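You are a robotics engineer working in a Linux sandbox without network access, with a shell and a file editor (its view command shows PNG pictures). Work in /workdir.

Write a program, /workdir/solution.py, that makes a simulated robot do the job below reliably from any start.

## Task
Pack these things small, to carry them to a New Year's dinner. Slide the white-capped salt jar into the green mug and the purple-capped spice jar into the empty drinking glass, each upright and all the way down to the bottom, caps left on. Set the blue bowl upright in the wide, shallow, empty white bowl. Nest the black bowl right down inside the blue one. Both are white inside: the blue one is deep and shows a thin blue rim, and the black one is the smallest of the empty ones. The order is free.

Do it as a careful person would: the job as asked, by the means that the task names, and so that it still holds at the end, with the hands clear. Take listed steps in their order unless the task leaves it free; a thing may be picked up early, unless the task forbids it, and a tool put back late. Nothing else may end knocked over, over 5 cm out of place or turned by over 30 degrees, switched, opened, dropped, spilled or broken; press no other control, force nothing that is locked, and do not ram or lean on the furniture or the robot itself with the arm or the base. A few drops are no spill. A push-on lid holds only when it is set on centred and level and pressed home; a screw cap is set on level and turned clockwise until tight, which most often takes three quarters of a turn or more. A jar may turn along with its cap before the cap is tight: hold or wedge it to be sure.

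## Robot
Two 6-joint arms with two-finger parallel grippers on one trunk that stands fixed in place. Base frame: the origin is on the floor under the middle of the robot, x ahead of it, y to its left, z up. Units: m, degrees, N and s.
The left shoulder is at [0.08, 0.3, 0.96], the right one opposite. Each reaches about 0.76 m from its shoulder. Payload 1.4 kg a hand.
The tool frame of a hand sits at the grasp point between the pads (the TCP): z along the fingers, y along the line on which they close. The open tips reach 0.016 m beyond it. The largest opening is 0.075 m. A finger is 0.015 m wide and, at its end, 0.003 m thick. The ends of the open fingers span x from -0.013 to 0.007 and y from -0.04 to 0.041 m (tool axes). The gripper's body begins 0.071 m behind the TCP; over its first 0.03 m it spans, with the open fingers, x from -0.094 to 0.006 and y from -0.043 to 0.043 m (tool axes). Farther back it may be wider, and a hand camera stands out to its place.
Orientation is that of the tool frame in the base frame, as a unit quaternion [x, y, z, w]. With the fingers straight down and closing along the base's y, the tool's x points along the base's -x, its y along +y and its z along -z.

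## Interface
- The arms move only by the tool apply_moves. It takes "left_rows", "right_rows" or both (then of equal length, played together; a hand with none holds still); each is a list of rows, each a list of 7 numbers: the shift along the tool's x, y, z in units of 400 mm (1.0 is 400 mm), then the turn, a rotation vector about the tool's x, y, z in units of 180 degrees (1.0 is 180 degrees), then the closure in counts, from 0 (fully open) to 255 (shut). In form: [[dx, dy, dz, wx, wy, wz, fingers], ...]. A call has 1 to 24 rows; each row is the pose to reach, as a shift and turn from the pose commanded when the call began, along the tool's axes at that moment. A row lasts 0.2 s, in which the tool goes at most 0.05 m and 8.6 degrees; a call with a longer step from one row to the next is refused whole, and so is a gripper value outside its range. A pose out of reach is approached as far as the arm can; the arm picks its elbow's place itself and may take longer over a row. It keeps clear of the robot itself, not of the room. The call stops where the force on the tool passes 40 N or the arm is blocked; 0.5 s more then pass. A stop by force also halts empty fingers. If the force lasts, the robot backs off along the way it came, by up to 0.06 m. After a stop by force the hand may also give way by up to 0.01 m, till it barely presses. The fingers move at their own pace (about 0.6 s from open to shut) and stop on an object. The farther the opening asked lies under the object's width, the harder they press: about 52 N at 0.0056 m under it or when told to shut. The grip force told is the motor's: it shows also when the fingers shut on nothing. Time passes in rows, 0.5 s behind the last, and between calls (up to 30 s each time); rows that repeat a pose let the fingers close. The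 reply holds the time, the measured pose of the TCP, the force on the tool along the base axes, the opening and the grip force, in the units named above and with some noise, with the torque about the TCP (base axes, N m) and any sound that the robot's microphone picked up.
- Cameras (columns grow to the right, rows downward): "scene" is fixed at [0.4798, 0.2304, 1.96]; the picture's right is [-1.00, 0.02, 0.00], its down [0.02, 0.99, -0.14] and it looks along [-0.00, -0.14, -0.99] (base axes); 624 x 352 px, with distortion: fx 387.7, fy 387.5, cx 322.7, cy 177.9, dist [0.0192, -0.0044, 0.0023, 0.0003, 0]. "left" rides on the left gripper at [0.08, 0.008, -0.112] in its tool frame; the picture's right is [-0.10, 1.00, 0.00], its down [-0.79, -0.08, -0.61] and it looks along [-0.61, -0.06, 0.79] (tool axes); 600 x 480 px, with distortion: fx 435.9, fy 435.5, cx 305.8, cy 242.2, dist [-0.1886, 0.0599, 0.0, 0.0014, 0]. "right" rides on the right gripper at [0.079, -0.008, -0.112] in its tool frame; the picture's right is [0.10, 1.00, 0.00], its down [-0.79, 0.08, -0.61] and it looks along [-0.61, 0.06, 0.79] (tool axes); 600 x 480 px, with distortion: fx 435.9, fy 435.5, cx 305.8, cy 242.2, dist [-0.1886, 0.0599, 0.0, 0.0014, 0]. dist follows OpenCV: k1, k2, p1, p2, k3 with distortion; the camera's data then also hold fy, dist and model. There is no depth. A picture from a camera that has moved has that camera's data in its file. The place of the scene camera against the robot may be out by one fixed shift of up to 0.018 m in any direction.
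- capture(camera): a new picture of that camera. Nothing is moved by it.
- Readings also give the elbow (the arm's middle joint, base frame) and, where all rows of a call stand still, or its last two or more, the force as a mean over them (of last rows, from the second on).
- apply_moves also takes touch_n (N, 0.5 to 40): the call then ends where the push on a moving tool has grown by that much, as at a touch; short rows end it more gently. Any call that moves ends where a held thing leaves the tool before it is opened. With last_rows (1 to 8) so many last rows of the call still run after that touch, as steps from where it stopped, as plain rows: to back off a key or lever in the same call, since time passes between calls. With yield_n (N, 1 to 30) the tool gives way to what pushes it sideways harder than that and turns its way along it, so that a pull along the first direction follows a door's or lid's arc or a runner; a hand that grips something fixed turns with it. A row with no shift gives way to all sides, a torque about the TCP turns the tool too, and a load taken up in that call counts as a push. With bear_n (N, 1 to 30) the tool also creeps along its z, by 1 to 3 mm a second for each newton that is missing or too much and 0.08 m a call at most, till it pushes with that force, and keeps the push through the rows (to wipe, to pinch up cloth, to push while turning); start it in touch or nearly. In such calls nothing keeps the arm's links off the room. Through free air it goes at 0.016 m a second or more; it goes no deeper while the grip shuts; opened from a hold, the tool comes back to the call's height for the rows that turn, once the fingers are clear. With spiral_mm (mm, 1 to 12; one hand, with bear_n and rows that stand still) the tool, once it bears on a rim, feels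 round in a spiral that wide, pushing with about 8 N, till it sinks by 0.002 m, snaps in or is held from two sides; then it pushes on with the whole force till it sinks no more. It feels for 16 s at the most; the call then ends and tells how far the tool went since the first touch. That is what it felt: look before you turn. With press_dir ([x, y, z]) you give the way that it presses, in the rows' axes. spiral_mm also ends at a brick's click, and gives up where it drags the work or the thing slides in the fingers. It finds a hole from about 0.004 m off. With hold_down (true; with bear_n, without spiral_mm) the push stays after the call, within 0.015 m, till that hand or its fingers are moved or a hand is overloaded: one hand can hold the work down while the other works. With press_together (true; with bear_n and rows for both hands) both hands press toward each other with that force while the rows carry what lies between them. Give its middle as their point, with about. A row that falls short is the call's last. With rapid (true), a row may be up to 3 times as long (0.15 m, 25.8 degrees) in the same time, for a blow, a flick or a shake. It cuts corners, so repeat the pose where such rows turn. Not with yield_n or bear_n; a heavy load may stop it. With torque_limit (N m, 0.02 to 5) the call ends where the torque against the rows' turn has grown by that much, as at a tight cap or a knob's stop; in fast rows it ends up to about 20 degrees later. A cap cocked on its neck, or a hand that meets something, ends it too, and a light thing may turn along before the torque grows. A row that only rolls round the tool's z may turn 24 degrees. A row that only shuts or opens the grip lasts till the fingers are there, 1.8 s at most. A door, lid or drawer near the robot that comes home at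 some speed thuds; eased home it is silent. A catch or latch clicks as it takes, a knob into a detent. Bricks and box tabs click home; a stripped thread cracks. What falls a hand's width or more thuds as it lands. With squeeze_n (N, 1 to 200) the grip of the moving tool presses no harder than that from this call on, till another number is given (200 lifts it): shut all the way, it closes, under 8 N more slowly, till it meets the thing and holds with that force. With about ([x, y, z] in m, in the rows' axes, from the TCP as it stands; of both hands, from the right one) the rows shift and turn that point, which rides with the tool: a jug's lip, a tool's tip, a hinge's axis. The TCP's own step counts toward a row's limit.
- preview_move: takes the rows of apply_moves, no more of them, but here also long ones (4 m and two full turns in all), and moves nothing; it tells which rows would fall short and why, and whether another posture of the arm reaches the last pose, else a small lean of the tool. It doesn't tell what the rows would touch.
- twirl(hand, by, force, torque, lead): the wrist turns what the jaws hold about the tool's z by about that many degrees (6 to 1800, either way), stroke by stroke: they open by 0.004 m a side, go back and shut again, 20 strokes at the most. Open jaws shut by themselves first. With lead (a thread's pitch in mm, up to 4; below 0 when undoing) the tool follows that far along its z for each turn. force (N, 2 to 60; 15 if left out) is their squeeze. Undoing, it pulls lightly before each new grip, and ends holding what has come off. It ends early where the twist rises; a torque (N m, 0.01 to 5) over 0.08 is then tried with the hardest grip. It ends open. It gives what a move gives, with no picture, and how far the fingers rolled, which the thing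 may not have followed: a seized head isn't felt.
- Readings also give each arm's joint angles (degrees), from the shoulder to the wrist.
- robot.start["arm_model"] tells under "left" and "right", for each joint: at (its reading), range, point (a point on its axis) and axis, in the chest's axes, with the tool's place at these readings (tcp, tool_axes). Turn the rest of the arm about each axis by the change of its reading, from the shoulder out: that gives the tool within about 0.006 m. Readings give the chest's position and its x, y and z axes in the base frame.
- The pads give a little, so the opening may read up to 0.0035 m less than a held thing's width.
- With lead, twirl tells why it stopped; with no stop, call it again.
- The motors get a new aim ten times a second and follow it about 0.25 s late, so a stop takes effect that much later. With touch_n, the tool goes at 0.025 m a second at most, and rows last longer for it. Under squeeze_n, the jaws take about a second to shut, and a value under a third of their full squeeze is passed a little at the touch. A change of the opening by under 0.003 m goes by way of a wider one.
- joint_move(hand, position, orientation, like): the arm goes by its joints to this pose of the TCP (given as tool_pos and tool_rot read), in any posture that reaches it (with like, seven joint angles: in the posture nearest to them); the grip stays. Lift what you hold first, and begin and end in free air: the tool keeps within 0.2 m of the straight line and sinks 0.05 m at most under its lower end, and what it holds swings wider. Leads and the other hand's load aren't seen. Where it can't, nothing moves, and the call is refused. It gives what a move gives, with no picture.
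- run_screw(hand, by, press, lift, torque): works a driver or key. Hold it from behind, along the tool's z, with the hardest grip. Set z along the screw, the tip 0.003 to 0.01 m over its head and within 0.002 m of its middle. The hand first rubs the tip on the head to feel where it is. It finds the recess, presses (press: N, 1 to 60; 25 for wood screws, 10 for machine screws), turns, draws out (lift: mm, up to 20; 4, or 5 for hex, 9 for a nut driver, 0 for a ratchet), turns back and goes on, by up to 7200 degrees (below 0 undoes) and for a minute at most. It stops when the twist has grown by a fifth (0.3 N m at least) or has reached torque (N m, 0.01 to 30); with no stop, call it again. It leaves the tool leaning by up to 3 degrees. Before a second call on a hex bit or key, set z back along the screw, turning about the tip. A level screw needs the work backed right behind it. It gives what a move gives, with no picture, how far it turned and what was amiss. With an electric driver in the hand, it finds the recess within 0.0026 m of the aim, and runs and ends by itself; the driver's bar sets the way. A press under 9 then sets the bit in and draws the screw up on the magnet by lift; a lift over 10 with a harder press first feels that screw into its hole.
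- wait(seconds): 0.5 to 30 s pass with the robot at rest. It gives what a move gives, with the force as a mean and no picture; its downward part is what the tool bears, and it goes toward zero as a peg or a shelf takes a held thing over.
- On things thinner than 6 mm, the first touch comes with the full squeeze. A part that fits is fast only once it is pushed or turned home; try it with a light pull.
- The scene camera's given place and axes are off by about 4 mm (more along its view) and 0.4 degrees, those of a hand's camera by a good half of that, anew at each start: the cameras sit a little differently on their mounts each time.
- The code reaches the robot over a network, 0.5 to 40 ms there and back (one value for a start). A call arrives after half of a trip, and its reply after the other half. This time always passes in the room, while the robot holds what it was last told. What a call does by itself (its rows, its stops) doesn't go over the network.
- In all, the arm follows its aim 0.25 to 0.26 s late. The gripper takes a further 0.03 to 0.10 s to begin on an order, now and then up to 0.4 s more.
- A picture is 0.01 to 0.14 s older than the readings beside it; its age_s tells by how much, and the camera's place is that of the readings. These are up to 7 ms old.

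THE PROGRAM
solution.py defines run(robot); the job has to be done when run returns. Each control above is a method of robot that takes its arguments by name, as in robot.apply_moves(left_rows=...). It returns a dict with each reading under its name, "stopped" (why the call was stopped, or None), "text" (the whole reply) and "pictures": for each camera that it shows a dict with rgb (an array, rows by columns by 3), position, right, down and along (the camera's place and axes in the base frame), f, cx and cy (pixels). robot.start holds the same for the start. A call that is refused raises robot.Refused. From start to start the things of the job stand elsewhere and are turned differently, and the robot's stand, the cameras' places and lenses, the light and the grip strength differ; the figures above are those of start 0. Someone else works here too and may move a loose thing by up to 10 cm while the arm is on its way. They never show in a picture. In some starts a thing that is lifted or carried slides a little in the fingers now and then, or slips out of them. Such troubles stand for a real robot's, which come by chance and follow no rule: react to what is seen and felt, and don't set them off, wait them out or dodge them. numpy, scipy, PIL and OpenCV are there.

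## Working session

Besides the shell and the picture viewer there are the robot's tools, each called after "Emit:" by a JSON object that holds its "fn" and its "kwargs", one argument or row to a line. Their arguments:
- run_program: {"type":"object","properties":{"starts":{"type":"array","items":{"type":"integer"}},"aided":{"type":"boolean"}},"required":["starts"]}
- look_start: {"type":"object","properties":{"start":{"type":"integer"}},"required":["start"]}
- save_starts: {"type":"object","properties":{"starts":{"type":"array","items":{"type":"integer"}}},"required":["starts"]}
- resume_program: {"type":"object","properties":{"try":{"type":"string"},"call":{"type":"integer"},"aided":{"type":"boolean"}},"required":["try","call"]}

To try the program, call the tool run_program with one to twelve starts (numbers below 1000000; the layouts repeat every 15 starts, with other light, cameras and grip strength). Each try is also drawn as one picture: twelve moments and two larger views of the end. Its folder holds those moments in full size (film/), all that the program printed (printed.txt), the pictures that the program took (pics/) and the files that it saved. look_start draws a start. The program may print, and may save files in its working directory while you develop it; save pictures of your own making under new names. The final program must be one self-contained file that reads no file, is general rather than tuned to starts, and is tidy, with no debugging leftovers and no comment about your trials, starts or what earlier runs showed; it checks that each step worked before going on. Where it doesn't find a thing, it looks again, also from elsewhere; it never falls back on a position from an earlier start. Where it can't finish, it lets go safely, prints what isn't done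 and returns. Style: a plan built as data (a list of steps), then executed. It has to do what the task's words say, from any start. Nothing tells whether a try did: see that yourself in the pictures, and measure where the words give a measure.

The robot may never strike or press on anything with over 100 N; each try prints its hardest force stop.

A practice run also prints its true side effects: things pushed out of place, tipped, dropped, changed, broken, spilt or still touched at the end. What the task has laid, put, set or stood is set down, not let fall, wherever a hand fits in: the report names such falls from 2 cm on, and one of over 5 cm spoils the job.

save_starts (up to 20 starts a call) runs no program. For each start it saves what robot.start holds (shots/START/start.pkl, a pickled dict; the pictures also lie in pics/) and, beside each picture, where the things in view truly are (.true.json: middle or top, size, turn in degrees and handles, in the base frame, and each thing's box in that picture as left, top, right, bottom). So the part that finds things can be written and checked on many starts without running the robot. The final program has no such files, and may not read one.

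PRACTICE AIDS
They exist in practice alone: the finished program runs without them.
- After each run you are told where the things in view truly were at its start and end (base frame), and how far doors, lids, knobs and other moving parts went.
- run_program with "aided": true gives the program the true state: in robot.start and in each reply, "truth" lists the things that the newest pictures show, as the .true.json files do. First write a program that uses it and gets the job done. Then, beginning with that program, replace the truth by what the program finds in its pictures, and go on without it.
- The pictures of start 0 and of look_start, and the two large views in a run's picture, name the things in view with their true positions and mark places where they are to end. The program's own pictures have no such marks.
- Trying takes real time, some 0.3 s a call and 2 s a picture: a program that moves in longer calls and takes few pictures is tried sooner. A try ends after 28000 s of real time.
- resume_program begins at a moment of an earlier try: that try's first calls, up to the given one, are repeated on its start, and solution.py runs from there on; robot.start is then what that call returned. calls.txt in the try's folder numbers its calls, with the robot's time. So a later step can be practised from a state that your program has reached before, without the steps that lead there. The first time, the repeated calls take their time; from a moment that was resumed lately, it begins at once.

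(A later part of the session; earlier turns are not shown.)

```bash
cd /workdir && cat src/p4_room.py
```

```text
# ---------------------------------------------------------------- the room

JOB_THINGS = ("white", "blue", "black", "salt", "spice", "mug", "glass")
# Of things that look alike, the one beside this neighbour is meant.
NEIGHBOURS = {"glass": "spice", "pepper": "salt"}

# How uncertain the scene camera and a hand's errors are at first, and from one pose to the next.
SCENE_SPREAD = spread(.011, .011, .011, .008, .008, .008)
FIRST_ERRORS = spread(*[.035] * 6, *[.008] * 3, *[.002] * 3, *[.004] * 3)
LATER_ERRORS = spread(*[.003] * 6, *[.001] * 3, *[.0003] * 3, *[.001] * 3)
SINGLE_VIEW = spread(.0012, .0012, .0012, .003, .003, .003)
MOUNT_SPREAD = spread(.002, .002, .002, .003, .003, .003)

# How far a thing may be from where it was thought to be.
SETTLED = spread(.0015, .0015, .0005, .002, .002, .001)
IN_CONTAINER = spread(.01, .01, .001, .02, .02, .001)
FALLEN = spread(.003, .003, .002, .02, .02, .02)
# How far a held thing may have slid and turned; y is the closing direction and z its own axis.
JAR_SLACK = np.array([.0012, .001, .003, .015, .02, .08])
BOWL_SLACK = np.array([.003, .003, .003, .08, .08, .08])

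# A view with the hand that took it (None for the scene camera) and that hand's reading.
Shot = namedtuple("Shot", "view hand reading")


def floor_of(container):
    return container.foot + container.shape.floor * UP


class Room:
    """The hands, the things on the counter, and the cameras that tell where they are."""

    def __init__(self, robot):
        self.robot = robot
        self.hands = [Hand(robot, side) for side in ("left", "right")]
        self.scene_pose = View(robot.start["pictures"]["scene"]).pose
        self.things = {}
        self.handle = None
        self.edge = None
        self.first_places = []
        self.pulled = False
        # The views of the latest look, and the names of the things whose place isn't sure.
        self.views = []
        self.unseen = set()

    def shoot(self, hand=None):
        """A new picture from a hand's camera or the scene camera."""
        camera = hand.side if hand else "scene"
        view = View(self.robot.capture(camera=camera)["pictures"][camera])
        view.pose = view.guess = hand.pose.times(hand.mount) if hand else self.scene_pose
        for other in self.hands:
            other.cover(view, own=other is hand)
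        view.solids = [thing for name, thing in self.things.items() if name not in {"glass", *self.unseen}]
        return Shot(view, hand, hand and hand.reading)

    def adjust(self, shots, scene_spread, error_spread, things, thing_spreads, reaches):
        """Fits the things, the scene camera's pose and the hands' errors to the shots."""
        prior = block_diag(scene_spread, error_spread, error_spread)
        slopes = np.zeros((len(shots), 6, len(prior)))
        for slope, (view, hand, reading) in zip(slopes, shots):
            if hand:
                first = 6 + len(hand.errors) * self.hands.index(hand)
                slope[:, first:first + len(hand.errors)] = hand.error_slopes(reading)
                view.guess = hand.real(reading).times(hand.mount)
            else:
                slope[:, :6] = np.eye(6)
                view.guess = self.scene_pose
        slopes = np.vstack(slopes)
        views = [shot.view for shot in shots]
        own = block_diag(*[SINGLE_VIEW if shot.hand else STILL for shot in shots])
        view_spread = slopes @ prior @ slopes.T + own
        fit(views, view_spread, things, thing_spreads, reaches)
        twists = np.concatenate([view.guess.twist_to(view.pose) for view in views])
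        change = prior @ slopes.T @ np.linalg.solve(view_spread, twists)
        self.scene_pose = self.scene_pose.twisted(change[:6])
        for hand, part in zip(self.hands, np.split(change[6:], 2)):
            hand.errors += part

    def find_things(self):
        """Finds the things in a scene picture."""
        self.things = {}
        view = self.shoot().view
        for name in JOB_THINGS + ("pepper",):
            neighbour = self.things.get(NEIGHBOURS.get(name))
            for thing in sightings(view, name, self.things.values(), neighbour and neighbour.foot)[:1]:
                self.things[name] = thing
        self.unseen = set(JOB_THINGS) - set(self.things)
        self.find_handle(view)
        if self.things:
            self.edge = counter_edge(view, list(self.things.values()))

    def find_handle(self, view):
        if "mug" in self.things:
            self.handle = handle_of(view, self.things["mug"])

    def fit_mount(self, hand, views):
        """Finds how the hand's camera sits from the outline of its open fingers."""
        bare = [copy(view) for view in views]
        for view in bare:
            view.free, view.solids = np.ones_like(view.free), []
            view.pose = view.guess = hand.mount
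        shared = np.kron(np.ones((len(bare),) * 2), MOUNT_SPREAD) + np.kron(np.eye(len(bare)), STILL)
        fit(bare, shared, [Fingers()], [STILL], (14, 8, 4, 3))
        hand.mount = bare[0].pose

    def calibrate(self, shots):
        """Finds the errors of arms and scene camera from shots of the things as they stand."""
        scene = self.shoot()
        moved = self.track(scene.view)
        things = [thing for name, thing in self.things.items() if name in JOB_THINGS and name not in moved]
        shots = [scene] + shots
        for hand in self.hands:
            self.fit_mount(hand, [shot.view for shot in shots if shot.hand is hand])
        for view, hand, reading in shots:
            if hand:
                view.guess = hand.real(reading).times(hand.mount)
                aim_roughly(view, things)
                fit([view], spread(.015, .015, .015, .06, .06, .06), things, [STILL] * len(things), (12, 8, 6, 4))
        for reaches in ((6, 4, 3), (3, 2, 2)):
            self.adjust(shots, SCENE_SPREAD, FIRST_ERRORS, things, [ON_COUNTER] * len(things), reaches)
        rest = [thing for thing in self.things.values() if thing not in things]
        scene.view.guess = scene.view.pose
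        fit([scene.view], STILL, rest, [ON_COUNTER] * len(rest), (8, 5, 3, 2))
        self.find_handle(scene.view)
        self.edge = counter_edge(scene.view, list(self.things.values()))
        self.first_places = [copy(thing) for thing in things]
        self.unseen |= {thing.name for thing in things
                        if not any(shot.view.support(thing).confirms for shot in shots[1:])}

    def loose_things(self):
        held = [hand.held for hand in self.hands]
        return [thing for thing in self.things.values() if thing not in held]

    def seen_things(self):
        return [thing for thing in self.loose_things() if thing.name not in self.unseen]

    def container_of(self, thing):
        """The innermost other thing whose hollow holds this one."""
        return min((other for other in self.seen_things() if other.holds(thing)),
                   key=lambda other: other.radius, default=None)

    def contents(self, container):
        return [thing for thing in self.seen_things() if self.container_of(thing) is container]

    def upright_guesses(self, views, name, near):
        """Where a thing may stand, on the counter or in another one."""
        last = self.things.get(name)
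        others = [other for other in self.seen_things() if other is not last and not (last and last.holds(other))]
        return ([thing for view in views for thing in sightings(view, name, others, near)]
                + [Thing.standing(name, floor_of(other)) for other in others if other.has_room_for(name)])

    def follow_thing(self, view, thing):
        """Puts a thing at a nearby place where the view shows it clearly better."""
        support = view.support(thing)
        guesses = [Thing.standing(thing.name, thing.foot)] + self.upright_guesses([view], thing.name, thing.foot)
        for trial in guesses:
            if np.linalg.norm(trial.foot - thing.foot) < 0.15:
                fit([view], STILL, [trial], [IN_CONTAINER if self.container_of(trial) else ON_COUNTER], (5, 3, 2))
                if view.support(trial).beats(support):
                    thing.pose = trial.pose
                    return

    def track(self, view):
        """Follows the upright things in a scene view; returns the names of those that have moved."""
        moved = set()
        for thing in self.seen_things():
            if not (thing.has_fallen or view.support(thing).confirms):
                before = thing.foot
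                self.follow_thing(view, thing)
                if np.linalg.norm(thing.foot - before) > 0.01:
                    moved.add(thing.name)
        if "mug" in moved:
            self.find_handle(view)
        return moved

    def find_again(self, name, views, near):
        """Searches a scene view and a hand's view for a thing in any pose, and takes it if they confirm it."""
        trials = self.upright_guesses(views, name, near) + (fallen_things(views[0], name, near) * (name in GRASPS))
        trials += [copy(self.things[name])] if name in self.things else []
        for trial in trials:
            refine(views, trial)
        trials = [trial for trial in trials if not any(other.is_pierced_by(trial) for other in self.seen_things())]
        best = max(trials, key=partial(evidence, views), default=None)
        if not (best and evidence(views, best) > 20):
            return
        container = self.container_of(best)
        base = floor_of(container)[2] if container else COUNTER
        if not best.has_fallen and abs(best.foot[2] - base) < 0.007:
            best = Thing.standing(name, flat(best.top) + base * UP)
            fit(views, block_diag(STILL, STILL), [best], [ON_COUNTER], (6, 4, 3))
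        self.things.setdefault(name, best).pose = best.pose
        self.unseen.discard(name)
        if name == "mug":
            self.find_handle(views[0])

    def find_grip(self, hand):
        """Finds from the latest views how the held thing lies in the hand."""
        thing, tool = hand.held, hand.pose
        anchor = Pose(tool.p, axes_of(np.cross(tool.R[:, 1], thing.axis), tool.R[:, 1], thing.axis))
        if thing.is_jar:
            score, slack, enough = partial(hand.imprint.likeness, self.views[-1]), JAR_SLACK, 0.7
        else:
            score, slack, enough = edge_score(self.views, thing), BOWL_SLACK, 0.4
        for widen in (1, 3):
            found, merit = search(score, anchor, thing.pose, widen * slack, 0.03 * widen)
            if merit > enough or widen == 1:
                axes = found.R if thing.is_jar else turn_onto(thing.axis, found.R[:, 2]) @ thing.pose.R
                thing.pose = Pose(found.p, axes)
            if merit > enough:
                break
        hand.grip = tool.inverse().times(thing.pose)

    def look(self, hand=None, watched=None):
        """Brings the things up to date from the scene camera, and with a hand's camera that hand too.

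        A hand's view may put only the watched thing in doubt. Returns the names of those that have moved.
        """
        shots = [self.shoot()] + ([self.shoot(hand)] if hand else [])
        self.views = [shot.view for shot in shots]
        if hand and hand.held:
            self.find_grip(hand)
        moved = self.track(self.views[0])
        things = self.seen_things()
        spreads = [FALLEN if thing.has_fallen else IN_CONTAINER / 25 if self.container_of(thing) else SETTLED
                   for thing in things]
        self.adjust(shots, STILL, LATER_ERRORS, things, spreads, (10, 6, 4, 3) if hand else (3, 2))
        if hand and hand.held:
            hand.held.pose = hand.pose.times(hand.grip)
        for thing in things:
            supports = [view.support(thing) for view in self.views]
            if (thing is watched or not hand) and supports[-1].denies and not supports[0].confirms:
                self.unseen.add(thing.name)
        return moved

    def obstacles(self):
        return list(self.things.values()) + ([self.handle] if self.handle else [])

    def clearance(self, points, radii, leave_out):
        """The least gap, over the last axis but one, between balls and the counter or a thing."""
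        above, before = points[..., 2] - COUNTER, self.edge - points[..., 0]
        gaps = np.where((above > 0) & (before > 0), np.hypot(above, before), np.maximum(above, before)) - radii
        for thing in self.obstacles():
            if thing.name not in leave_out:
                reach = np.hypot(thing.radius, thing.height / 2) + radii + 0.05
                near = np.linalg.norm(points - thing.middle, axis=-1) < reach
                gaps[near] = np.minimum(gaps[near], thing.distance(points[near]) - (radii + 0 * gaps)[near])
        return np.minimum(gaps.min(-1), 0.05)

    def hand_clearance(self, hand, poses, opening, absent=(), touched=()):
        """The hand's least gap at each pose; its fingers may come near what is touched."""
        return np.minimum(self.clearance(*hand.balls(poses), absent),
                          self.clearance(poses.to_base(both_fingers(opening, 0.025)), 0.0, (*absent, *touched)))

    def is_free(self, thing):
        """Whether a thing would keep clear of the others."""
        skin = thing.pose.to_base(thing.skin())
        return all(min(other.distance(skin).min(), other.distance(thing.middle)) > 0.02
                   for other in self.obstacles() if other.name != thing.name)

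    def free_spots(self, thing):
        """Places on the counter where a thing once stood, and where there is room for this one."""
        spots = []
        for place in self.first_places:
            spots += [place.foot] * (place.name == thing.name)
            for ahead in np.arange(self.edge + thing.shape.outline[0][0] + 0.025, place.foot[0] + 0.06, 0.045):
                row = np.array([[ahead, place.foot[1] + aside, COUNTER] for aside in (-0.045, 0.0, 0.045)])
                spots += list(row[np.linalg.norm(row - place.foot, axis=1) < place.radius + 0.01])
        return [spot for spot in spots if self.is_free(Thing.standing(thing.name, spot))]

    @contextmanager
    def supposing(self, things):
        """Has the room hold these things for a while in place of the real ones."""
        real = self.things
        self.things = {**real, **{thing.name: thing for thing in things}}
        try:
            yield
        finally:
            self.things = real
```

```bash
cd /workdir && cat src/p1_base.py; cat dev/common.py dev/t_plan.py dev/t_14.py dev/hooks.py dev/harness.py dev/s.sh dev/ed.py dev/build.py
```

```text
"""Packs two jars into a mug and a glass, and nests three bowls.

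Every thing of the job is a solid of revolution. The program finds them by
their rims and outlines, calibrates both arms and the scene camera against
them, and then works through PLAN. Each step is planned against reach and
clearance, steered by fresh pictures, and checked before the next one begins.
Units are metres and radians, unless a name or docstring says degrees.
"""
from collections import namedtuple
from contextlib import contextmanager, suppress
from copy import copy
from functools import partial
from operator import attrgetter

import cv2
import numpy as np
from scipy.linalg import block_diag
from scipy.spatial.transform import Rotation

COUNTER = 0.914
UP = np.array([0.0, 0.0, 1.0])
FULL_OPENING = 0.075


class Trouble(Exception):
    """A step can't go on as it was planned."""


# ---------------------------------------------------------------- geometry

def unit(v):
    return v / (np.linalg.norm(v, axis=-1, keepdims=True) + 1e-12)


def dot(a, b):
    return (a * b).sum(-1)


def turn(rotvec):
    return Rotation.from_rotvec(rotvec).as_matrix()


def turn_between(r_from, r_to):
    """The rotation vector, in base axes, that takes r_from to r_to."""
    return Rotation.from_matrix(r_to @ np.swapaxes(r_from, -1, -2)).as_rotvec()


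def turn_onto(a, b):
    """The shortest rotation that takes the direction a to b."""
    normal = np.cross(a, b)
    return turn(unit(normal) * np.arctan2(np.linalg.norm(normal, axis=-1), dot(a, b))[..., None])


def level(heading):
    """The level direction with this heading."""
    heading = np.asarray(heading, float)
    return np.stack([np.cos(heading), np.sin(heading), 0 * heading], -1)


def heading_of(v):
    return np.arctan2(v[..., 1], v[..., 0])


def flat(v):
    return v * [1, 1, 0]


def tool_axes(heading, pitch, roll=0.0):
    """Tool axes with the fingers pitched from straight down toward a heading."""
    angles = np.stack(np.broadcast_arrays(heading, np.pi - pitch, roll), -1)
    return Rotation.from_euler("ZYZ", angles).as_matrix()


def axes_of(*columns):
    u, _, vt = np.linalg.svd(np.array(columns, float).T)
    return u @ vt


def swing(point, origins, axes):
    """The twists at a point, as columns, of turns about axes (rows) through origins."""
    return np.vstack([np.cross(axes, point - origins).T, np.transpose(axes)])


def slide(axes):
    """The twists, as columns, of shifts along axes (rows)."""
    return np.vstack([np.transpose(axes), np.zeros((3, len(axes)))])


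class Pose(namedtuple("Pose", "p R")):
    """A place and its axes (columns of R), or a whole row of them."""

    def to_base(self, points):
        return self.p[..., None, :] + points @ np.swapaxes(self.R, -1, -2)

    def times(self, other):
        return Pose(self.p + (self.R @ other.p[..., None])[..., 0], self.R @ other.R)

    def inverse(self):
        return Pose(-self.p @ self.R, self.R.T)

    def shifted(self, shift):
        return Pose(self.p + shift, self.R)

    def twisted(self, twist):
        """Shifted by twist[:3] and turned on the spot by twist[3:]."""
        return Pose(self.p + twist[..., :3], turn(twist[..., 3:]) @ self.R)

    def turned_about(self, point, rotation):
        return Pose(point + rotation @ (self.p - point), rotation @ self.R)

    def twist_to(self, other):
        return np.concatenate([other.p - self.p, turn_between(self.R, other.R)], -1)

    def near(self, other, within):
        """Whether the other pose is within this distance, and turned by less than ten times as much."""
        twist = self.twist_to(other)
        return np.linalg.norm(twist[:3]) < within and np.linalg.norm(twist[3:]) < 10 * within

    def at(self, index):
        return Pose(self.p[index], self.R[index])


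def row_of(poses):
    """Joins single poses and rows of poses into one row."""
    return Pose(np.concatenate([np.reshape(pose.p, (-1, 3)) for pose in poses]),
                np.concatenate([np.reshape(pose.R, (-1, 3, 3)) for pose in poses]))


def straight(poses, step=0.012, angle=np.radians(4)):
    """A closely spaced row of poses along straight legs through the given ones."""
    legs = [poses[0]]
    for a, b in zip(poses, poses[1:]):
        twist = a.twist_to(b)
        count = int(max(np.linalg.norm(twist[:3]) / step, np.linalg.norm(twist[3:]) / angle)) + 1
        legs.append(a.twisted(np.linspace(0, 1, count + 1)[1:, None] * twist))
    return row_of(legs)


class Chain:
    """Closed-form kinematics of one arm, with its lengths taken from the arm model.

    The joints are heading, shoulder (from upright), elbow bend, wrist bend,
    side bend and roll.
    """

    def __init__(self, model, chest):
        point = np.array(model["point"]) + chest
        roll_axis = unit(np.array(model["axis"][6]))
        crossing = point[6] + roll_axis * dot(point[5] - point[6], roll_axis)
        tool = Pose(np.array(model["tcp"]) + chest, axes_of(*model["tool_axes"]))
        self.base = np.r_[point[0, :2], point[1, 2]]
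        self.offset = np.linalg.norm(point[1] - self.base)
        self.upper = np.linalg.norm(point[3] - point[1])
        self.fore = np.linalg.norm(point[4] - point[3])
        self.link = np.linalg.norm(crossing - point[4])
        self.crossing = (crossing - tool.p) @ tool.R
        real = [0, 1, 3, 4, 5, 6]
        span = np.radians(np.array(model["range"])[real] - np.array(model["at"])[real, None])
        self.limits = self.joints(tool)[0][:, None] + span
        self.limits[0] = np.radians([-120, 120])

    def joints(self, pose, bend=0.0):
        """The joint angles for a pose, and how far the arm could stretch beyond it.

        The elbow keeps at least this bend, even if the tool falls short for it.
        """
        crossing = pose.p + pose.R @ self.crossing
        heading = heading_of(crossing - self.base)
        out, left = level(heading), level(heading + np.pi / 2)
        z = pose.R[..., 2]
        side = np.arcsin(np.clip(dot(z, left), -1, 1))
        slope = np.arctan2(dot(z, out), z[..., 2]) % (2 * np.pi)
        link = np.sin(slope)[..., None] * out + np.cos(slope)[..., None] * UP
        wrist = crossing - self.link * link - self.base
        ahead, above = dot(wrist, out) - self.offset, wrist[..., 2]
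        stretch = np.hypot(ahead, above)
        cosine = (stretch**2 - self.upper**2 - self.fore**2) / (2 * self.upper * self.fore)
        elbow = np.arccos(np.clip(cosine, -1, np.cos(bend)))
        shoulder = np.arctan2(ahead, above) - np.arctan2(
            self.fore * np.sin(elbow), self.upper + self.fore * np.cos(elbow))
        x = np.cross(left, link)
        roll = np.arctan2(dot(pose.R[..., 0], np.cross(z, x)), dot(pose.R[..., 0], x))
        angles = np.stack([heading, shoulder, elbow, slope - shoulder - elbow, side, roll], -1)
        return angles, self.upper + self.fore - stretch

    def place(self, angles):
        """The tool's pose, and a point on each joint's axis with that axis."""
        out, left = level(angles[..., 0]), level(angles[..., 0] + np.pi / 2)
        slopes = np.cumsum(angles[..., 1:4], -1)
        points = [self.base + 0 * out, self.base + self.offset * out]
        for index, length in enumerate((self.upper, self.fore, self.link)):
            slope = slopes[..., index, None]
            link = np.sin(slope) * out + np.cos(slope) * UP
            points.append(points[-1] + length * link)
        side, roll = angles[..., 4, None], angles[..., 5, None]
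        z = np.cos(side) * link + np.sin(side) * left
        unrolled = np.cross(left, link)
        x = np.cos(roll) * unrolled + np.sin(roll) * np.cross(z, unrolled)
        R = np.stack([x, np.cross(z, x), z], -1)
        axes = np.stack([UP + 0 * out, left, left, left, -unrolled, z], -2)
        return Pose(points[-1] - R @ self.crossing, R), np.stack(points + points[-1:], -2), axes

    def spare(self, pose, offsets):
        """What is left of the reach and the joints' ranges, in metres; below 0 is out of reach."""
        angles, stretch = self.joints(pose)
        angles = angles - offsets
        room = np.minimum(angles - self.limits[:, 0], self.limits[:, 1] - angles)
        return np.minimum(stretch, 0.15 * room.min(-1))
import sys,pickle,json,time,glob
sys.path.insert(0,'/workdir/dev')
from vis0 import truth_rims,dots,grid
exec(''.join(open(f).read() for f in sorted(glob.glob('/workdir/src/p*.py'))))
np.set_printoptions(linewidth=220,suppress=True,precision=2)
class Stub:
    def __init__(s,start): s.start=start
def shot(s):
    S=pickle.load(open(f'/workdir/shots/{s}/start.pkl','rb')); S['truth']=json.load(open(f'/workdir/shots/{s}/pics/000_scene.true.json'))['things']; return S
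def draw(view,things,sc=1):
    im=view.rgb.copy(); im[view.free==0]=im[view.free==0]*0.6+[60,0,0]; im=cv2.resize(im.clip(0,255).astype(np.uint8),None,fx=sc,fy=sc,interpolation=cv2.INTER_CUBIC)
    for t in things:
        for e in t.samples(view):
            px,n=view.edge_pixels(e); o,f=view.edge_offsets(e.cue,px,n,3); f&=np.abs(o)<1.3; sh=view.shows(px)
            [cv2.circle(im,tuple(((p+.5)*sc-.5).round().astype(int).tolist()),2 if sc==1 else 1,(0,255,0) if ok else (255,0,0),-1) for p,ok in zip(px[sh],f[sh])]
    return im[...,::-1]
import replay
class Cam:
    def __init__(s,D): s.D=D; s.start=D['start']; s.call=0
    def capture(s,camera):
        for c in (s.call,s.call-1):
            if camera in s.D['log'][c-1][2].get('pictures',{}): return {'pictures':{camera:replay.pic(s.D,c)[1]}}
def cases(run):
    """Yields (case, room, hand) with the room as it was after each look."""
    D=replay.load(run); cam=Cam(D); room=Room(cam)
    for c in pickle.load(open(f'/workdir/runs/{run}/cases.pkl','rb')):
        cam.call=c['call']; room.scene_pose=Pose(*c['scene']); room.edge=c['edge']; room.things={k:Thing(k,Pose(*p)) for k,p in c['things'].items()}
        for h in room.hands:
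            s=c['hands'][h.side]; h.errors=s['errors'].copy(); h.mount=Pose(*s['mount']); h.reading=Pose(*s['reading']); h.opening=s['opening']; h.held=None
        yield c,room,next((h for h in room.hands if h.side==c['side']),None)
MID=dict(blue=.0425,white=.0225,black=.034,glass=.046,salt=.04,spice=.043,mug=.0475)
def miss(t,c): return (t.foot+MID[t.name]*t.axis-c['truth'][t.name][0])*1e3
exec(open('/workdir/dev/common.py').read())
def world(s):
    S=shot(s); r=Room(Stub(S))
    for k,(c,_) in truth_rims(S['truth']).items(): r.things[k]=Thing.standing(k,[c[0],c[1],COUNTER])
    m=[t for t in S['truth'] if t['name']=='mug'][0]; r.handle=Thing.standing('handle',r.things['mug'].foot+0.06*level(np.radians(m['yaw'])))
    r.things['pepper']=Thing.standing('pepper',r.things['salt'].foot+[.06,-.075,0]); r.edge=r.things['salt'].foot[0]-0.265
    r.first_places=[copy(r.things[k]) for k in JOB_THINGS]; return r
def pitch(h): return np.degrees(np.arccos(-h.R[2,2]))
if __name__=='__main__':
  for s in map(int,sys.argv[1:]):
    r=world(s); o=''; t0=time.time()
    for a,b in(('spice','glass'),('blue','white'),('black','blue'),('salt','mug')):
        for leg in range(2):
            t=r.things[a]; m=next_move(r,t,r.things[b]); o+=f" | {a} {m.hand.side[0]} {m.merit*1e3:.0f}"+(f" p{pitch(m.hold):.0f} h{hang(t,m.hold,m.container)*1e3:.0f}" if t.is_jar else '')+('' if m.container else f' via{m.rest.foot[:2]}')
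            r.things[a]=m.rest
            if m.container: break
    print(s,o,f'{time.time()-t0:.0f}s',flush=True)
exec(open('/workdir/dev/t_plan.py').read().split("if __name__")[0])
r=world(14); t=r.things['spice']; H=holds(t); w=r.things['white']; f0=w.foot
def show(tag): print(tag,(merits(r,H,t,picking=True)*1e3).round().astype(int)[:,9:16].tolist())
show('as is')
for d in (0.03,0.043):
  for a in (180,210,240,270,300):
    w.pose=Pose(f0+d*level(np.radians(a)),np.eye(3)); show(f'{d} {a} free {r.is_free(w)} gap {min(o.distance(w.pose.to_base(w.skin())).min() for o in r.obstacles() if o is not w):.3f}')
w.pose=Pose(f0+[0,2,0],np.eye(3)); show('gone')
w.pose=Pose(f0,np.eye(3))
GRASPS['spice']=GRASPS['spice']._replace(depth=.009); H=holds(t); show('higher')
H=H.shifted(-0.004*H.R[:,:,2]); show('higher+tips')
for roll in(-12,12):
    G=holds(t); G=Pose(G.p,G.R@turn([0,0,np.radians(roll)])); H0=H; H=G; show(f'higher roll {roll}')
def _true():
    T=TAP.truth; o={}
    for n,k in(('noodle bowl','blue'),('pasta bowl','white'),('cereal bowl','black'),('tumbler','glass'),('coarse salt jar','salt'),('garlic powder jar','spice'),('mug','mug')):
        if n in T:
            c=np.array(T[n]['centre'],float)
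            if k=='mug': c-=0.018*level(np.radians(T[n]['yaw']))
            o[k]=(c,T[n]['tilt'])
    return o
_MID=dict(blue=.0425,white=.0225,black=.034,glass=.046,salt=.04,spice=.043,mug=.0475)
def report(room,tag,names=None):
    T=_true()
    dbg(tag,' '.join(f"{k}{((t.foot+_MID[k]*t.axis-T[k][0])*1e3).round(1)}" + (f"tilt{np.degrees(t.tilt):.1f}/{T[k][1]}" if T[k][1] or t.tilt>0.01 else '') for k,t in room.things.items() if k in T and (not names or k in names)))
def wrap(owner,name,after=None,before=None):
    f=owner[name] if isinstance(owner,dict) else getattr(owner,name)
    def g(*a,**k):
        if before: before(*a,**k)
        r=f(*a,**k)
        if after: after(r,*a,**k)
        return r
    if isinstance(owner,dict): owner[name]=g
    else: setattr(owner,name,g)
def _cal(r,room,shots):
    report(room,'calibrated')
    for h in room.hands: dbg(h.side,'joints',np.degrees(h.errors[:6]),'base',h.errors[6:9]*1e3,'tip',h.errors[9:12]*1e3,np.degrees(h.errors[12:]),'mount',h.mount.p*1e3)
    for v,h,rd in shots:
        tw=(h.real(rd).times(h.mount) if h else room.scene_pose).twist_to(v.pose)
        dbg(' ',h.side[0] if h else 's',tw[:3]*1e3,np.degrees(tw[3:]),' '.join(f'{k[:3]}{s.found}/{s.shown}' for k,t in room.things.items() for s in [v.support(t)] if s.shown))
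wrap(Room,'calibrate',_cal)
wrap(Room,'find_things',lambda r,room:(report(room,'found'),dbg('missing',room.unseen,'edge',room.edge)))
def _before_look(room,hand=None,*a):
    room._p0=hand.pose if hand else None; room._g0=hand.grip if hand and hand.held else None
def _sup(room): return ' || '.join(' '.join(f'{k[:3]}{s.found}/{s.shown}' for k,t in room.things.items() for s in [v.support(t)] if s.shown>9) for v in room.views)
def _draw(room,tag=''):
    for h,v in enumerate(room.views):
        im=v.rgb.copy(); im[v.free==0]=im[v.free==0]*0.7+[50,0,0]; sc=1 if h else 2
        im=cv2.resize(im.clip(0,255).astype(np.uint8),None,fx=sc,fy=sc,interpolation=cv2.INTER_CUBIC)
        for t in room.things.values():
            for e in t.samples(v):
                px,n=v.edge_pixels(e); of,f=v.edge_offsets(e.cue,px,n,3); f&=np.abs(of)<1.3
                for p,ok in zip(px[v.shows(px)],f[v.shows(px)]): cv2.circle(im,tuple(((p+.5)*sc-.5).round().astype(int).tolist()),1,(0,255,0) if ok else (255,0,0),-1)
        if not h:
            c=((v.project(np.mean([t.foot for t in room.things.values()],0))+.5)*sc).astype(int); im=cv2.getRectSubPix(im,(600,480),tuple(map(float,c)))
        cv2.imwrite(f"look{len(TAP.log):03d}{'h' if h else 's'}{tag}.jpg",im[...,::-1],[1,80])
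_CUR=[]
def _look(r,room,hand=None,*a):
    o=''
    if hand:
        tw=room._p0.twist_to(hand.pose); o+=f' hand {(tw[:3]*1e3).round(1)}'
        if room._g0: tw=room._g0.twist_to(hand.grip); o+=f' grip {(tw[:3]*1e3).round(1)} {np.degrees(tw[3:]).round(1)} {getattr(room,"_sc","")}'
    report(room,f'LOOK {r or ""} {"UNSEEN "+str(room.unseen) if room.unseen else ""}{o}',_CUR+list(r)); dbg('      ',_sup(room)); _draw(room)
    TAP.states.append(dict(call=len(TAP.log),side=hand and hand.side,scene=tuple(room.scene_pose),edge=room.edge,things={k:tuple(t.pose) for k,t in room.things.items()},truth=_true(),raw=dict(TAP.truth),unseen=set(room.unseen),handle=room.handle and tuple(room.handle.pose),
        hands={h.side:dict(errors=h.errors.copy(),mount=tuple(h.mount),reading=tuple(h.reading),opening=h.opening,held=h.held and h.held.name,grip=h.grip and tuple(h.grip)) for h in room.hands}))
wrap(Room,'look',_look,_before_look)
def _grip(r,room,hand):
    sc=partial(hand.imprint.likeness,room.views[-1]) if hand.held.is_jar else edge_score(room.views,hand.held); room._sc=f'score {sc(row_of([hand.held.pose]),0.001)[0]:.2f}'
wrap(Room,'find_grip',_grip)
def _miss(h,goal): tw=h.pose.twist_to(goal); return f'{(tw[:3]*1e3).round(1)} {np.degrees(tw[3:]).round(1)} sag {np.degrees(h.sag).round(1)}'
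wrap(Hand,'settle',lambda r,h,goal,*a:dbg('    settled',_miss(h,goal)))
wrap(Hand,'through',lambda r,h,*p,**k:dbg('       miss',_miss(h,p[-1])))
wrap(Hand,'set_down',lambda r,h,goal:dbg('    SET DOWN',_miss(h,goal),'foot',(h.held.foot*1e3).round(1),'tilt',np.degrees(h.held.tilt).round(1),'true',_true().get(h.held.name)))
wrap(globals(),'next_move',lambda m,room,t,c:(_CUR.__setitem__(slice(None),[t.name,c.name]),dbg('MOVE',t.name,m.hand and (m.hand.side,'merit',round(m.merit*1e3),'pitch',round(float(np.degrees(np.arctan2(m.hold.R[0,2],-m.hold.R[2,2])))),m.container and m.container.name,m.rest.foot,m.rest.axis))))
for _n in('pick','place','let_go','put_aside','give_up','pull','seek'): wrap(globals(),_n,before=lambda *a,_n=_n,**k:dbg('==',_n,a[1] if _n=='seek' else ''))
_print=print
def print(*a,**k):
    _print(*a,**k)
    if 'file' not in k: _print('== TROUBLE',*a,file=_dbgf,flush=True)
def _again(r,room,name,views,near):
    t=room.things.get(name); report(room,'EXAMINED',[name]); keep=room.views; room.views=views; _draw(room,'f'); room.views=keep
    dbg('   foot',name,'UNSEEN' if name in room.unseen else '',t and ((t.foot*1e3).round(1),'tilt',round(float(np.degrees(t.tilt)),1),'in',getattr(room.container_of(t),'name',None),[f'{s.found}/{s.shown}' for v in views for s in [v.support(t)]]))
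wrap(Room,'find_again',_again)
def _route(p,room,hand,goal,gap):
    if hand.held: T=p.times(hand.grip); dbg('    route foot z',((T.p[::max(len(T.p)//8,1),2]-COUNTER)*1e3).round(),'tilt',np.degrees(np.arccos(T.R[::max(len(T.p)//8,1),2,2].clip(-1,1))).round())
wrap(globals(),'route',_route)
# ---- practice only: lets a carried thing go on purpose, to exercise the recovery
DROPS=globals().get('DROPS',{})
_follow=Hand.follow
def _follow_drop(hand,path,speed,unloading=False):
    want=DROPS.get(hand.held.name) if hand.held and speed==CARRYING_SPEED else None
    if want is not None:
        high=np.flatnonzero(path.times(hand.grip).p[:,2]-COUNTER>want[0]); high=high[high>3]
        if len(high):
            k=high[min(int(want[1]*len(high)),len(high)-1)]; del DROPS[hand.held.name]
            _follow(hand,path.at(slice(k+1)),speed); v=unit(path.p[k]-path.p[k-2])*0.02@hand.pose.R
            dbg('== DROP',hand.held.name,'at',(hand.held.foot*1e3).round()); hand.closure=255*(1-(hand.opening+0.012)/FULL_OPENING)
            hand.play([np.r_[v*i,0,0,0] for i in(.4,1.2,1.8)]); hand.set_opening(0.0); hand.set_opening(0.0)
            raise Trouble('test drop')
    _follow(hand,path,speed,unloading)
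Hand.follow=_follow_drop


# ======================= dev harness (not part of the final program) =======================
import pickle as _pk, time as _tm, traceback as _tb, sys as _sys
_dbgf = open('debug.txt', 'w')
np.set_printoptions(linewidth=220, suppress=True, precision=2)
def dbg(*a): print(*a, file=_dbgf, flush=True)
class _Tap:
    def __init__(s, robot):
        s.r = robot; s.start = robot.start; s.Refused = robot.Refused; s.log = []; s.truth = {}; s.states = []
        s.see(robot.start)
    def see(s, d):
        for t in d.get('truth') or []: s.truth[t['name']] = t
    def __getattr__(s, name):
        f = getattr(s.r, name)
        def call(**kw):
            d = f(**kw); s.log.append((name, kw, {**d, 'pictures': {k: {**p, 'rgb': None} for k, p in (d.get('pictures') or {}).items()}})); s.see(d)
            if name == 'apply_moves':
                a = 'left' if 'left_rows' in kw else 'right'; r = kw[a + '_rows']
                dbg(f"  #{len(s.log)} {a[0]} n{len(r)} t{d['clock']:.0f} d{np.array(r[-1][:3])*400} p{np.array(d[a+'_tool_pos'])*1e3} F{d[a+'_contact_force']} w{d[a+'_grip_width']*1e3:.1f} g{d[a+'_gripper_force']}",
                    {k: v for k, v in kw.items() if 'rows' not in k and k != 'press_dir'} or '', d['stopped'] or '', d.get('heard') or '')
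            elif name != 'capture': dbg(f'  #{len(s.log)}', name, kw)
            return d
        return call
exec(open('/workdir/dev/hooks.py').read())
_run = run
def run(robot):
    global TAP
    TAP = _Tap(robot); t = _tm.process_time()
    try: _run(TAP)
    except Exception: dbg(_tb.format_exc()); print('CRASH', _tb.format_exc()[-400:])
    finally:
        dbg('cpu', _tm.process_time() - t)
        if type(robot).__name__ not in ('Fake', 'Replay'): _pk.dump({'start': robot.start, 'log': TAP.log}, open('log.pkl', 'wb')); _pk.dump(TAP.states, open('cases.pkl', 'wb'))
#!/bin/bash
# short view of a try's debug log: s.sh RUN [from-pattern] [lines]
awk -v p="${2:-MOVE}" '$0~p{f=1} f' /workdir/runs/$1/debug.txt | grep -E "MOVE|==|SET DOWN|EXAMINED|^   foot|stopped|squeeze|grip|UNSEEN|LOOK \{|Trace|Error|cpu" | cut -c1-${4:-190} | head -${3:-70}
def sub(f,a,b,n=1):
    f='/workdir/src/'+f if '/' not in f else f
    s=open(f).read(); assert s.count(a)>=1,(f,a); open(f,'w').write(s.replace(a,b) if n==0 else s.replace(a,b,n))
def between(f,a,b,new):
    f='/workdir/src/'+f if '/' not in f else f
    s=open(f).read(); i=s.index(a); j=s.index(b,i) if b else len(s); open(f,'w').write(s[:i]+new+s[j:])
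P1,P2,P3,P4,P5,P6='p1_base.py','p2_vision.py','p3_hand.py','p4_room.py','p5_plan.py','p6_job.py'
import glob,sys
s=''.join(open(f).read() for f in sorted(glob.glob('/workdir/src/p*.py')))
for a in sys.argv[1:]:
    if a.endswith('.py'): s+='\n'+open('/workdir/dev/'+a).read()
if 'final' not in sys.argv: s+=open('/workdir/dev/harness.py').read().replace("exec(open('/workdir/dev/hooks.py').read())",open('/workdir/dev/hooks.py').read())
open('/workdir/solution.py','w').write(s); print(len(s.splitlines()),'lines')
```

```bash
cd /workdir && cat src/p2_vision.py | head -330
```

```text
# ------------------------------------------------------------------ things

# A cue is a colour mix that is higher on one side of an edge, or along a thin line.
Cue = namedtuple("Cue", "mix line strong")
WHITE = Cue((0.15, 0.15, 0.7), False, 0.08)
DARK = Cue((-0.33, -0.33, -0.33), False, 0.12)
GREEN = Cue((-0.5, 1.0, -0.5), False, 0.06)
PURPLE = Cue((0.5, -1.0, 0.5), False, 0.05)
BLUE = Cue((-1.0, 0.0, 1.0), False, 0.08)
BRIGHT_LINE = Cue((0.5, 0.0, 0.5), True, 0.03)
DARK_LINE = Cue((-0.33, -0.33, -0.33), True, 0.03)

# A ring is a circle round a thing's axis. Its part is "rim" (all round, seen from above, with the
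# cue inside), "far" (where it is the outline, likewise), "lip" (the near half, with the cue outside),
# "band" (on the near wall, with the cue above) or "hem" (likewise, with the cue below).
Ring = namedtuple("Ring", "cue radius height part")
# Flanks are the two side outlines of a cylinder.
Flanks = namedtuple("Flanks", "cue radius low high")
# The outline is a list of (radius, height). Floor is the height at which a thing rests inside, or
# None for a closed one. It is searched for by its mark, which has to reach score, and the brightness
# inside the mark, against that around it, has to lie in the range shade. Its edges serve for fits.
Shape = namedtuple("Shape", "label outline floor mark score shade edges")

WHITE_RIM = Ring(WHITE, .115, .044, "rim")
BLUE_RIM = Ring(WHITE, .094, .085, "rim")
BLACK_RIM = Ring(WHITE, .073, .068, "rim")
GLASS_RIM = Ring(DARK_LINE, .0388, .091, "rim")
SALT_CAP = Ring(WHITE, .0264, .083, "far")
SPICE_CAP = Ring(PURPLE, .0188, .0885, "far")
PEPPER_CAP = Ring(DARK, .0188, .0885, "far")

SHAPES = {
    "white": Shape("white bowl", [(.055, 0), (.085, .036), (.115, .041), (.115, .045)], .009,
                   WHITE_RIM, .55, (.9, 2), [WHITE_RIM]),
    "blue": Shape("blue bowl", [(.034, 0), (.043, .01), (.074, .05), (.095, .085)], .018,
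                  BLUE_RIM, .45, (.78, 2), [BLUE_RIM, Ring(BLUE, .0925, .0845, "lip")]),
    "black": Shape("black bowl", [(.034, 0), (.043, .01), (.063, .03), (.072, .05), (.075, .068)], .01,
                   BLACK_RIM, .43, (.85, 2), [BLACK_RIM, Ring(DARK, .073, .068, "lip")]),
    "mug": Shape("green mug", [(.0395, 0), (.0395, .095)], .007,
                 Ring(BRIGHT_LINE, .0375, .095, "rim"), .12, (.2, 1.5),
                 [Ring(WHITE, .0392, .095, "far"), Ring(GREEN, .0375, .0945, "lip"),
                  Flanks(GREEN, .039, .012, .09), Ring(GREEN, .038, .002, "band")]),
    "glass": Shape("drinking glass", [(.036, 0), (.04, .092)], .012, GLASS_RIM, .28, (.5, 1.18), [GLASS_RIM]),
    "salt": Shape("salt jar", [(.027, 0), (.027, .083)], None, SALT_CAP, .65, (1.0, 3),
                  [SALT_CAP, Flanks(BLUE, .027, .024, .028), Ring(BLUE, .027, .0235, "band")]),
    "spice": Shape("spice jar", [(.02, 0), (.02, .089)], None, SPICE_CAP, .55, (.3, 1.0),
                   [SPICE_CAP, Flanks(PURPLE, .0194, .074, .087), Ring(PURPLE, .0195, .073, "band"),
                    Flanks(PURPLE, .02, .026, .052), Ring(PURPLE, .02, .024, "band")]),
    "pepper": Shape("pepper jar", [(.02, 0), (.02, .089)], None, PEPPER_CAP, .6, (0, .45), [PEPPER_CAP]),
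    "handle": Shape("mug handle", [(.016, .02), (.016, .086)], None, None, None, None, []),
}

# Further edges that show when a jar lies on its side.
LYING_EDGES = {
    "salt": [Ring(WHITE, .0264, .083, "hem"), Flanks(WHITE, .0264, .069, .081), Ring(WHITE, .0264, .067, "band"),
             Ring(WHITE, .027, .053, "hem"), Flanks(BLUE, .027, .03, .05), Flanks(DARK, .026, .003, .018),
             Ring(DARK, .025, .002, "band")],
    "spice": [Ring(PURPLE, .0194, .089, "hem"), Ring(PURPLE, .02, .053, "hem"), Flanks(DARK, .019, .003, .018),
              Ring(DARK, .018, .002, "band")],
}

# Points on an edge, the edge's direction there, and the way to the side with the cue.
Samples = namedtuple("Samples", "cue points along inward")


class Thing:
    """A thing whose pose is at the middle of its foot, with z along its axis."""

    def __init__(self, name, pose):
        self.name, self.shape, self.pose = name, SHAPES[name], pose
        self.radius, self.height = self.shape.outline[-1]
        self.is_jar = self.shape.floor is None

    @classmethod
    def standing(cls, name, foot):
        return cls(name, Pose(np.array(foot, float), np.eye(3)))

    @classmethod
    def lying(cls, name, spot, heading):
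        """A jar on its side, with its middle over the spot and its cap toward the heading."""
        radius, height = SHAPES[name].outline[-1]
        return cls(name, Pose(spot + radius * UP - height / 2 * level(heading), turn_onto(UP, level(heading))))

    @property
    def foot(self):
        return self.pose.p

    @property
    def axis(self):
        return self.pose.R[:, 2]

    @property
    def top(self):
        return self.foot + self.height * self.axis

    @property
    def middle(self):
        return (self.foot + self.top) / 2

    @property
    def tilt(self):
        return np.arccos(np.clip(self.axis[2], -1, 1))

    @property
    def has_fallen(self):
        return self.tilt > np.radians(5)

    @property
    def lies(self):
        return self.is_jar and self.tilt > np.pi / 4

    def section(self, points):
        """The points as (radius, height) about the thing's axis, and the wall's radius at each."""
        local = (points - self.foot) @ self.pose.R
        radii, heights = np.array(self.shape.outline).T
        wall = np.interp(local[..., 2], heights, radii, left=0, right=0)
        return np.stack([np.hypot(local[..., 0], local[..., 1]), local[..., 2]], -1), wall

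    def distance(self, points, hollow=False):
        """How far points lie outside the thing, whose hollow counts as solid; or else from its wall."""
        spot, wall = self.section(points)
        outline = np.array(self.shape.outline)
        corners = np.vstack([[-1, outline[0, 1]], outline, [-1, outline[-1, 1]]])[:-1 if hollow else None]
        gap = np.inf
        for a, b in zip(corners, corners[1:]):
            share = np.clip((spot - a) @ (b - a) / dot(b - a, b - a), 0, 1)
            gap = np.minimum(gap, np.linalg.norm(spot - a - share[..., None] * (b - a), axis=-1))
        return gap if hollow else np.where(spot[..., 0] < wall, -gap, gap)

    def has_room_for(self, name):
        return not self.is_jar and self.radius > SHAPES[name].outline[-1][0] + 0.005

    def holds(self, other):
        """Whether the other thing's lowest point lies in this one's hollow."""
        skin = other.pose.to_base(other.skin())
        lowest = (skin[np.argmin(skin[:, 2])] + other.middle) / 2 if other.tilt > 0.3 else other.foot + 0.002 * UP
        return self.has_room_for(other.name) and self.distance(lowest) < 0

    def is_pierced_by(self, jar):
        """Whether a lying jar would reach through this thing's wall."""
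        core = np.linspace(jar.foot, jar.top, 9)[1:-1]
        return jar.lies and self.distance(core, hollow=not self.is_jar).min() < jar.radius / 2

    def hides(self, points, eye):
        """Which of the points the thing hides from the eye."""
        steps = np.minimum(np.arange(0.002, 0.2, 0.006), np.linalg.norm(eye - points, axis=-1).min())
        spot, wall = self.section(points[:, None] + steps[:, None] * unit(eye - points)[:, None])
        inside = spot[..., 0] < wall
        return inside.any(1) & (self.is_jar | (~inside & (wall > 0)).any(1))

    def skin(self):
        """Points on the outside, in the thing's own axes."""
        around = level(np.arange(16) * np.pi / 8)
        return np.vstack([radius * around + height * UP for radius, height in self.shape.outline])

    def samples(self, view):
        """The thing's edges as the view would show them."""
        eye = (view.pose.p - self.foot) @ self.pose.R
        per_metre = view.focal[0] / np.linalg.norm(eye - self.height * UP) / 2.5
        for edge in self.shape.edges + (LYING_EDGES[self.name] if self.lies else []):
            make = ring_samples if isinstance(edge, Ring) else flank_samples
            points, along, inward = make(edge, eye, per_metre)
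            points = self.pose.to_base(points)
            seen = np.ones(len(points), bool)
            for other in view.solids:
                if other.name != self.name and seen.any():
                    seen &= ~other.hides(points, view.pose.p)
            yield Samples(edge.cue, points[seen], along[seen] @ self.pose.R.T, inward[seen] @ self.pose.R.T)


def ring_samples(ring, eye, per_metre):
    count = int(np.clip(2 * np.pi * ring.radius * per_metre, 48, 150))
    outward = level(np.arange(count) * 2 * np.pi / count)
    points = ring.radius * outward + ring.height * UP
    to_eye = unit(eye - points)
    facing, above = dot(outward, to_eye), to_eye[:, 2]
    seen, inward = {
        "rim": (above > 0.04, -outward),
        "far": ((facing < 0.05) & (above > 0.05), -outward),
        "lip": (facing > 0.1, outward - UP),
        "band": (facing > 0.55, 0 * outward + UP),
        "hem": (facing > 0.55, 0 * outward - UP),
    }[ring.part]
    return points[seen], np.cross(UP, outward)[seen], inward[seen]


def flank_samples(flanks, eye, per_metre):
    away = np.hypot(*eye[:2])
    sideways = away / np.linalg.norm(eye - flanks.high * UP)
    count = int(np.clip((flanks.high - flanks.low) * per_metre * sideways, 3, 40)) if sideways > 0.55 else 0
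    aside = np.arccos(min(flanks.radius / away, 1.0))
    outward = np.repeat(level(heading_of(eye) + np.array([aside, -aside])), count, 0)
    heights = np.tile(np.linspace(flanks.low, flanks.high, count), 2)
    return flanks.radius * outward + heights[:, None] * UP, UP + 0 * outward, -outward


# ------------------------------------------------------------------ vision

def sample(image, pixels):
    """Interpolates a one-channel image at any array of pixel places."""
    places = pixels.reshape(-1, 2).astype(np.float32)
    padded = np.zeros((len(places) // 1024 + 1, 1024, 2), np.float32)
    padded.reshape(-1, 2)[:len(places)] = places
    values = cv2.remap(image, padded, None, cv2.INTER_LINEAR, borderMode=cv2.BORDER_REPLICATE)
    return values.ravel()[:len(places)].reshape(pixels.shape[:-1])


class View:
    """A picture with its camera's pose, which a fit may move away from guess.

    The picture's free part is what the robot doesn't cover; solids may hide edges in it.
    """

    def __init__(self, picture):
        self.rgb = np.asarray(picture["rgb"], np.float32)
        self.focal = np.array([picture["f"], picture.get("fy", picture["f"])])
        self.centre = np.array([picture["cx"], picture["cy"]])
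        self.dist = np.array(picture.get("dist", np.zeros(5)))
        self.pose = self.guess = Pose(np.array(picture["position"], float),
                                      axes_of(picture["right"], picture["down"], picture["along"]))
        self.free = np.zeros(self.rgb.shape[:2], np.float32)
        self.free[3:-3, 3:-3] = 1
        self.solids = []
        self.cached = {}

    def project(self, points):
        local = (points - self.pose.p) @ self.pose.R
        depth = np.maximum(local[..., 2], 1e-3)
        x, y = local[..., 0] / depth, local[..., 1] / depth
        r2 = np.minimum(x * x + y * y, 1.5)
        k1, k2, p1, p2, k3 = self.dist
        gain = 1 + r2 * (k1 + r2 * (k2 + r2 * k3))
        bent = np.stack([x * gain + 2 * p1 * x * y + p2 * (r2 + 2 * x * x),
                         y * gain + p1 * (r2 + 2 * y * y) + 2 * p2 * x * y], -1)
        return np.clip(bent * self.focal + self.centre, -3000, 3000)

    def hide(self, points, margin):
        """Leaves out the part of the picture that a convex solid covers, and margin pixels more."""
        if ((points - self.pose.p) @ self.pose.R[:, 2]).min() > 0:
            hull = cv2.convexHull(self.project(points).round().astype(np.int32))
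            cv2.fillConvexPoly(self.free, hull, 0)
            cv2.polylines(self.free, [hull], True, 0, 2 * margin)

    def shows(self, pixels):
        return sample(self.free, pixels) > 0.99

    def colours(self, blur):
        """The blurred picture, scaled so that its usual colour is white."""
        if blur not in self.cached:
            usual = np.percentile(self.rgb[self.free > 0][::7], 70, axis=0) + 1
            self.cached[blur] = cv2.GaussianBlur(self.rgb / usual.astype(np.float32), (0, 0), blur)
        return self.cached[blur]

    def channel(self, cue, blur):
        if (cue, blur) not in self.cached:
            self.cached[cue, blur] = self.colours(blur) @ np.float32(cue.mix)
        return self.cached[cue, blur]

    def values(self, cue, points):
        """The cue's channel at these points, and nan where the picture doesn't show them."""
        pixels = self.project(points)
        return np.where(self.shows(pixels), sample(self.channel(cue, 0.8), pixels), np.nan)

    def edge_pixels(self, edge):
        """Where an edge's samples lie in the picture, and its normals toward the cue."""
        pixels = self.project(edge.points)
        along = unit(self.project(edge.points + 1e-4 * edge.along) - pixels)
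        normals = along[:, ::-1] * [1, -1]
        inward = self.project(edge.points + 1e-4 * edge.inward) - pixels
        return pixels, normals * np.sign(dot(normals, inward))[:, None]

    def response(self, cue, pixels, normals, blur):
        """How strongly the cue shows across given normals, and what speaks against it."""
        image = self.channel(cue, blur)
        across = normals * (2.0 if cue.line else 1.3) * blur
        along = across[..., ::-1] * [1, -1]
        inside, outside = sample(image, pixels + across), sample(image, pixels - across)
        against = np.abs(sample(image, pixels + along) - sample(image, pixels - along)) / cue.strong
        if cue.line:
            return (sample(image, pixels) - np.maximum(inside, outside)) / cue.strong, against / 2
        return (inside - outside) / cue.strong, against

    def edge_offsets(self, cue, pixels, normals, reach):
        """For each pixel, how far along its normal the best edge lies, and whether there is one."""
        steps = np.arange(-reach - 0.5, reach + 0.6, 0.5)
        places = pixels[:, None] + steps[:, None] * normals[:, None]
        strength, against = self.response(cue, places, normals[:, None], 0.9)
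        before, middle, after = strength[:, :-2], strength[:, 1:-1], strength[:, 2:]
        peak = (middle >= before) & (middle > after) & (middle > 0.3) & (middle > 1.5 * against[:, 1:-1])
        peak &= self.shows(places[:, 1:-1])
        merit = peak * np.sqrt(np.clip(middle, 0, 4)) * np.exp(-1.2 * (steps[1:-1] / reach)**2)
        best = np.arange(len(pixels)), merit.argmax(1)
        bend = np.minimum(before[best] - 2 * middle[best] + after[best], -1e-6)
        nudge = np.clip(0.25 * (before[best] - after[best]) / bend, -0.5, 0.5)
        return steps[1:-1][best[1]] + nudge, merit[best] > 0

    def match(self, cue, pixels, normals, blur):
        """For each row of edge pixels, how well it matches the blurred picture."""
        strength, against = self.response(cue, pixels, normals, blur)
        strength = np.maximum(strength - against, 0) * self.shows(pixels)
        return (strength / (strength + 1)).sum(-1)

    def blur_for(self, thing, length):
        """A length at the thing, in whole pixels."""
        return max(round(length * self.focal[0] / np.linalg.norm(thing.top - self.pose.p)), 1)

    def support(self, thing):
        """How many edge samples the thing has, how many the picture should show, and how many it does."""
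        total = shown = found = 0
        for edge in thing.samples(self):
            pixels, normals = self.edge_pixels(edge)
            offsets, sharp = self.edge_offsets(edge.cue, pixels, normals, 3)
            free = self.shows(pixels)
            total += len(free)
            shown += free.sum()
            found += (free & sharp & (np.abs(offsets) < 1.3)).sum()
        return Support(total, shown, found)


class Support(namedtuple("Support", "total shown found")):
    @property
    def confirms(self):
        return self.found >= max(12, 0.5 * self.shown)

    @property
    def worth(self):
        return self.found / (self.shown + 25)

    def beats(self, other):
        """Whether this is a thing's place rather than the other."""
```

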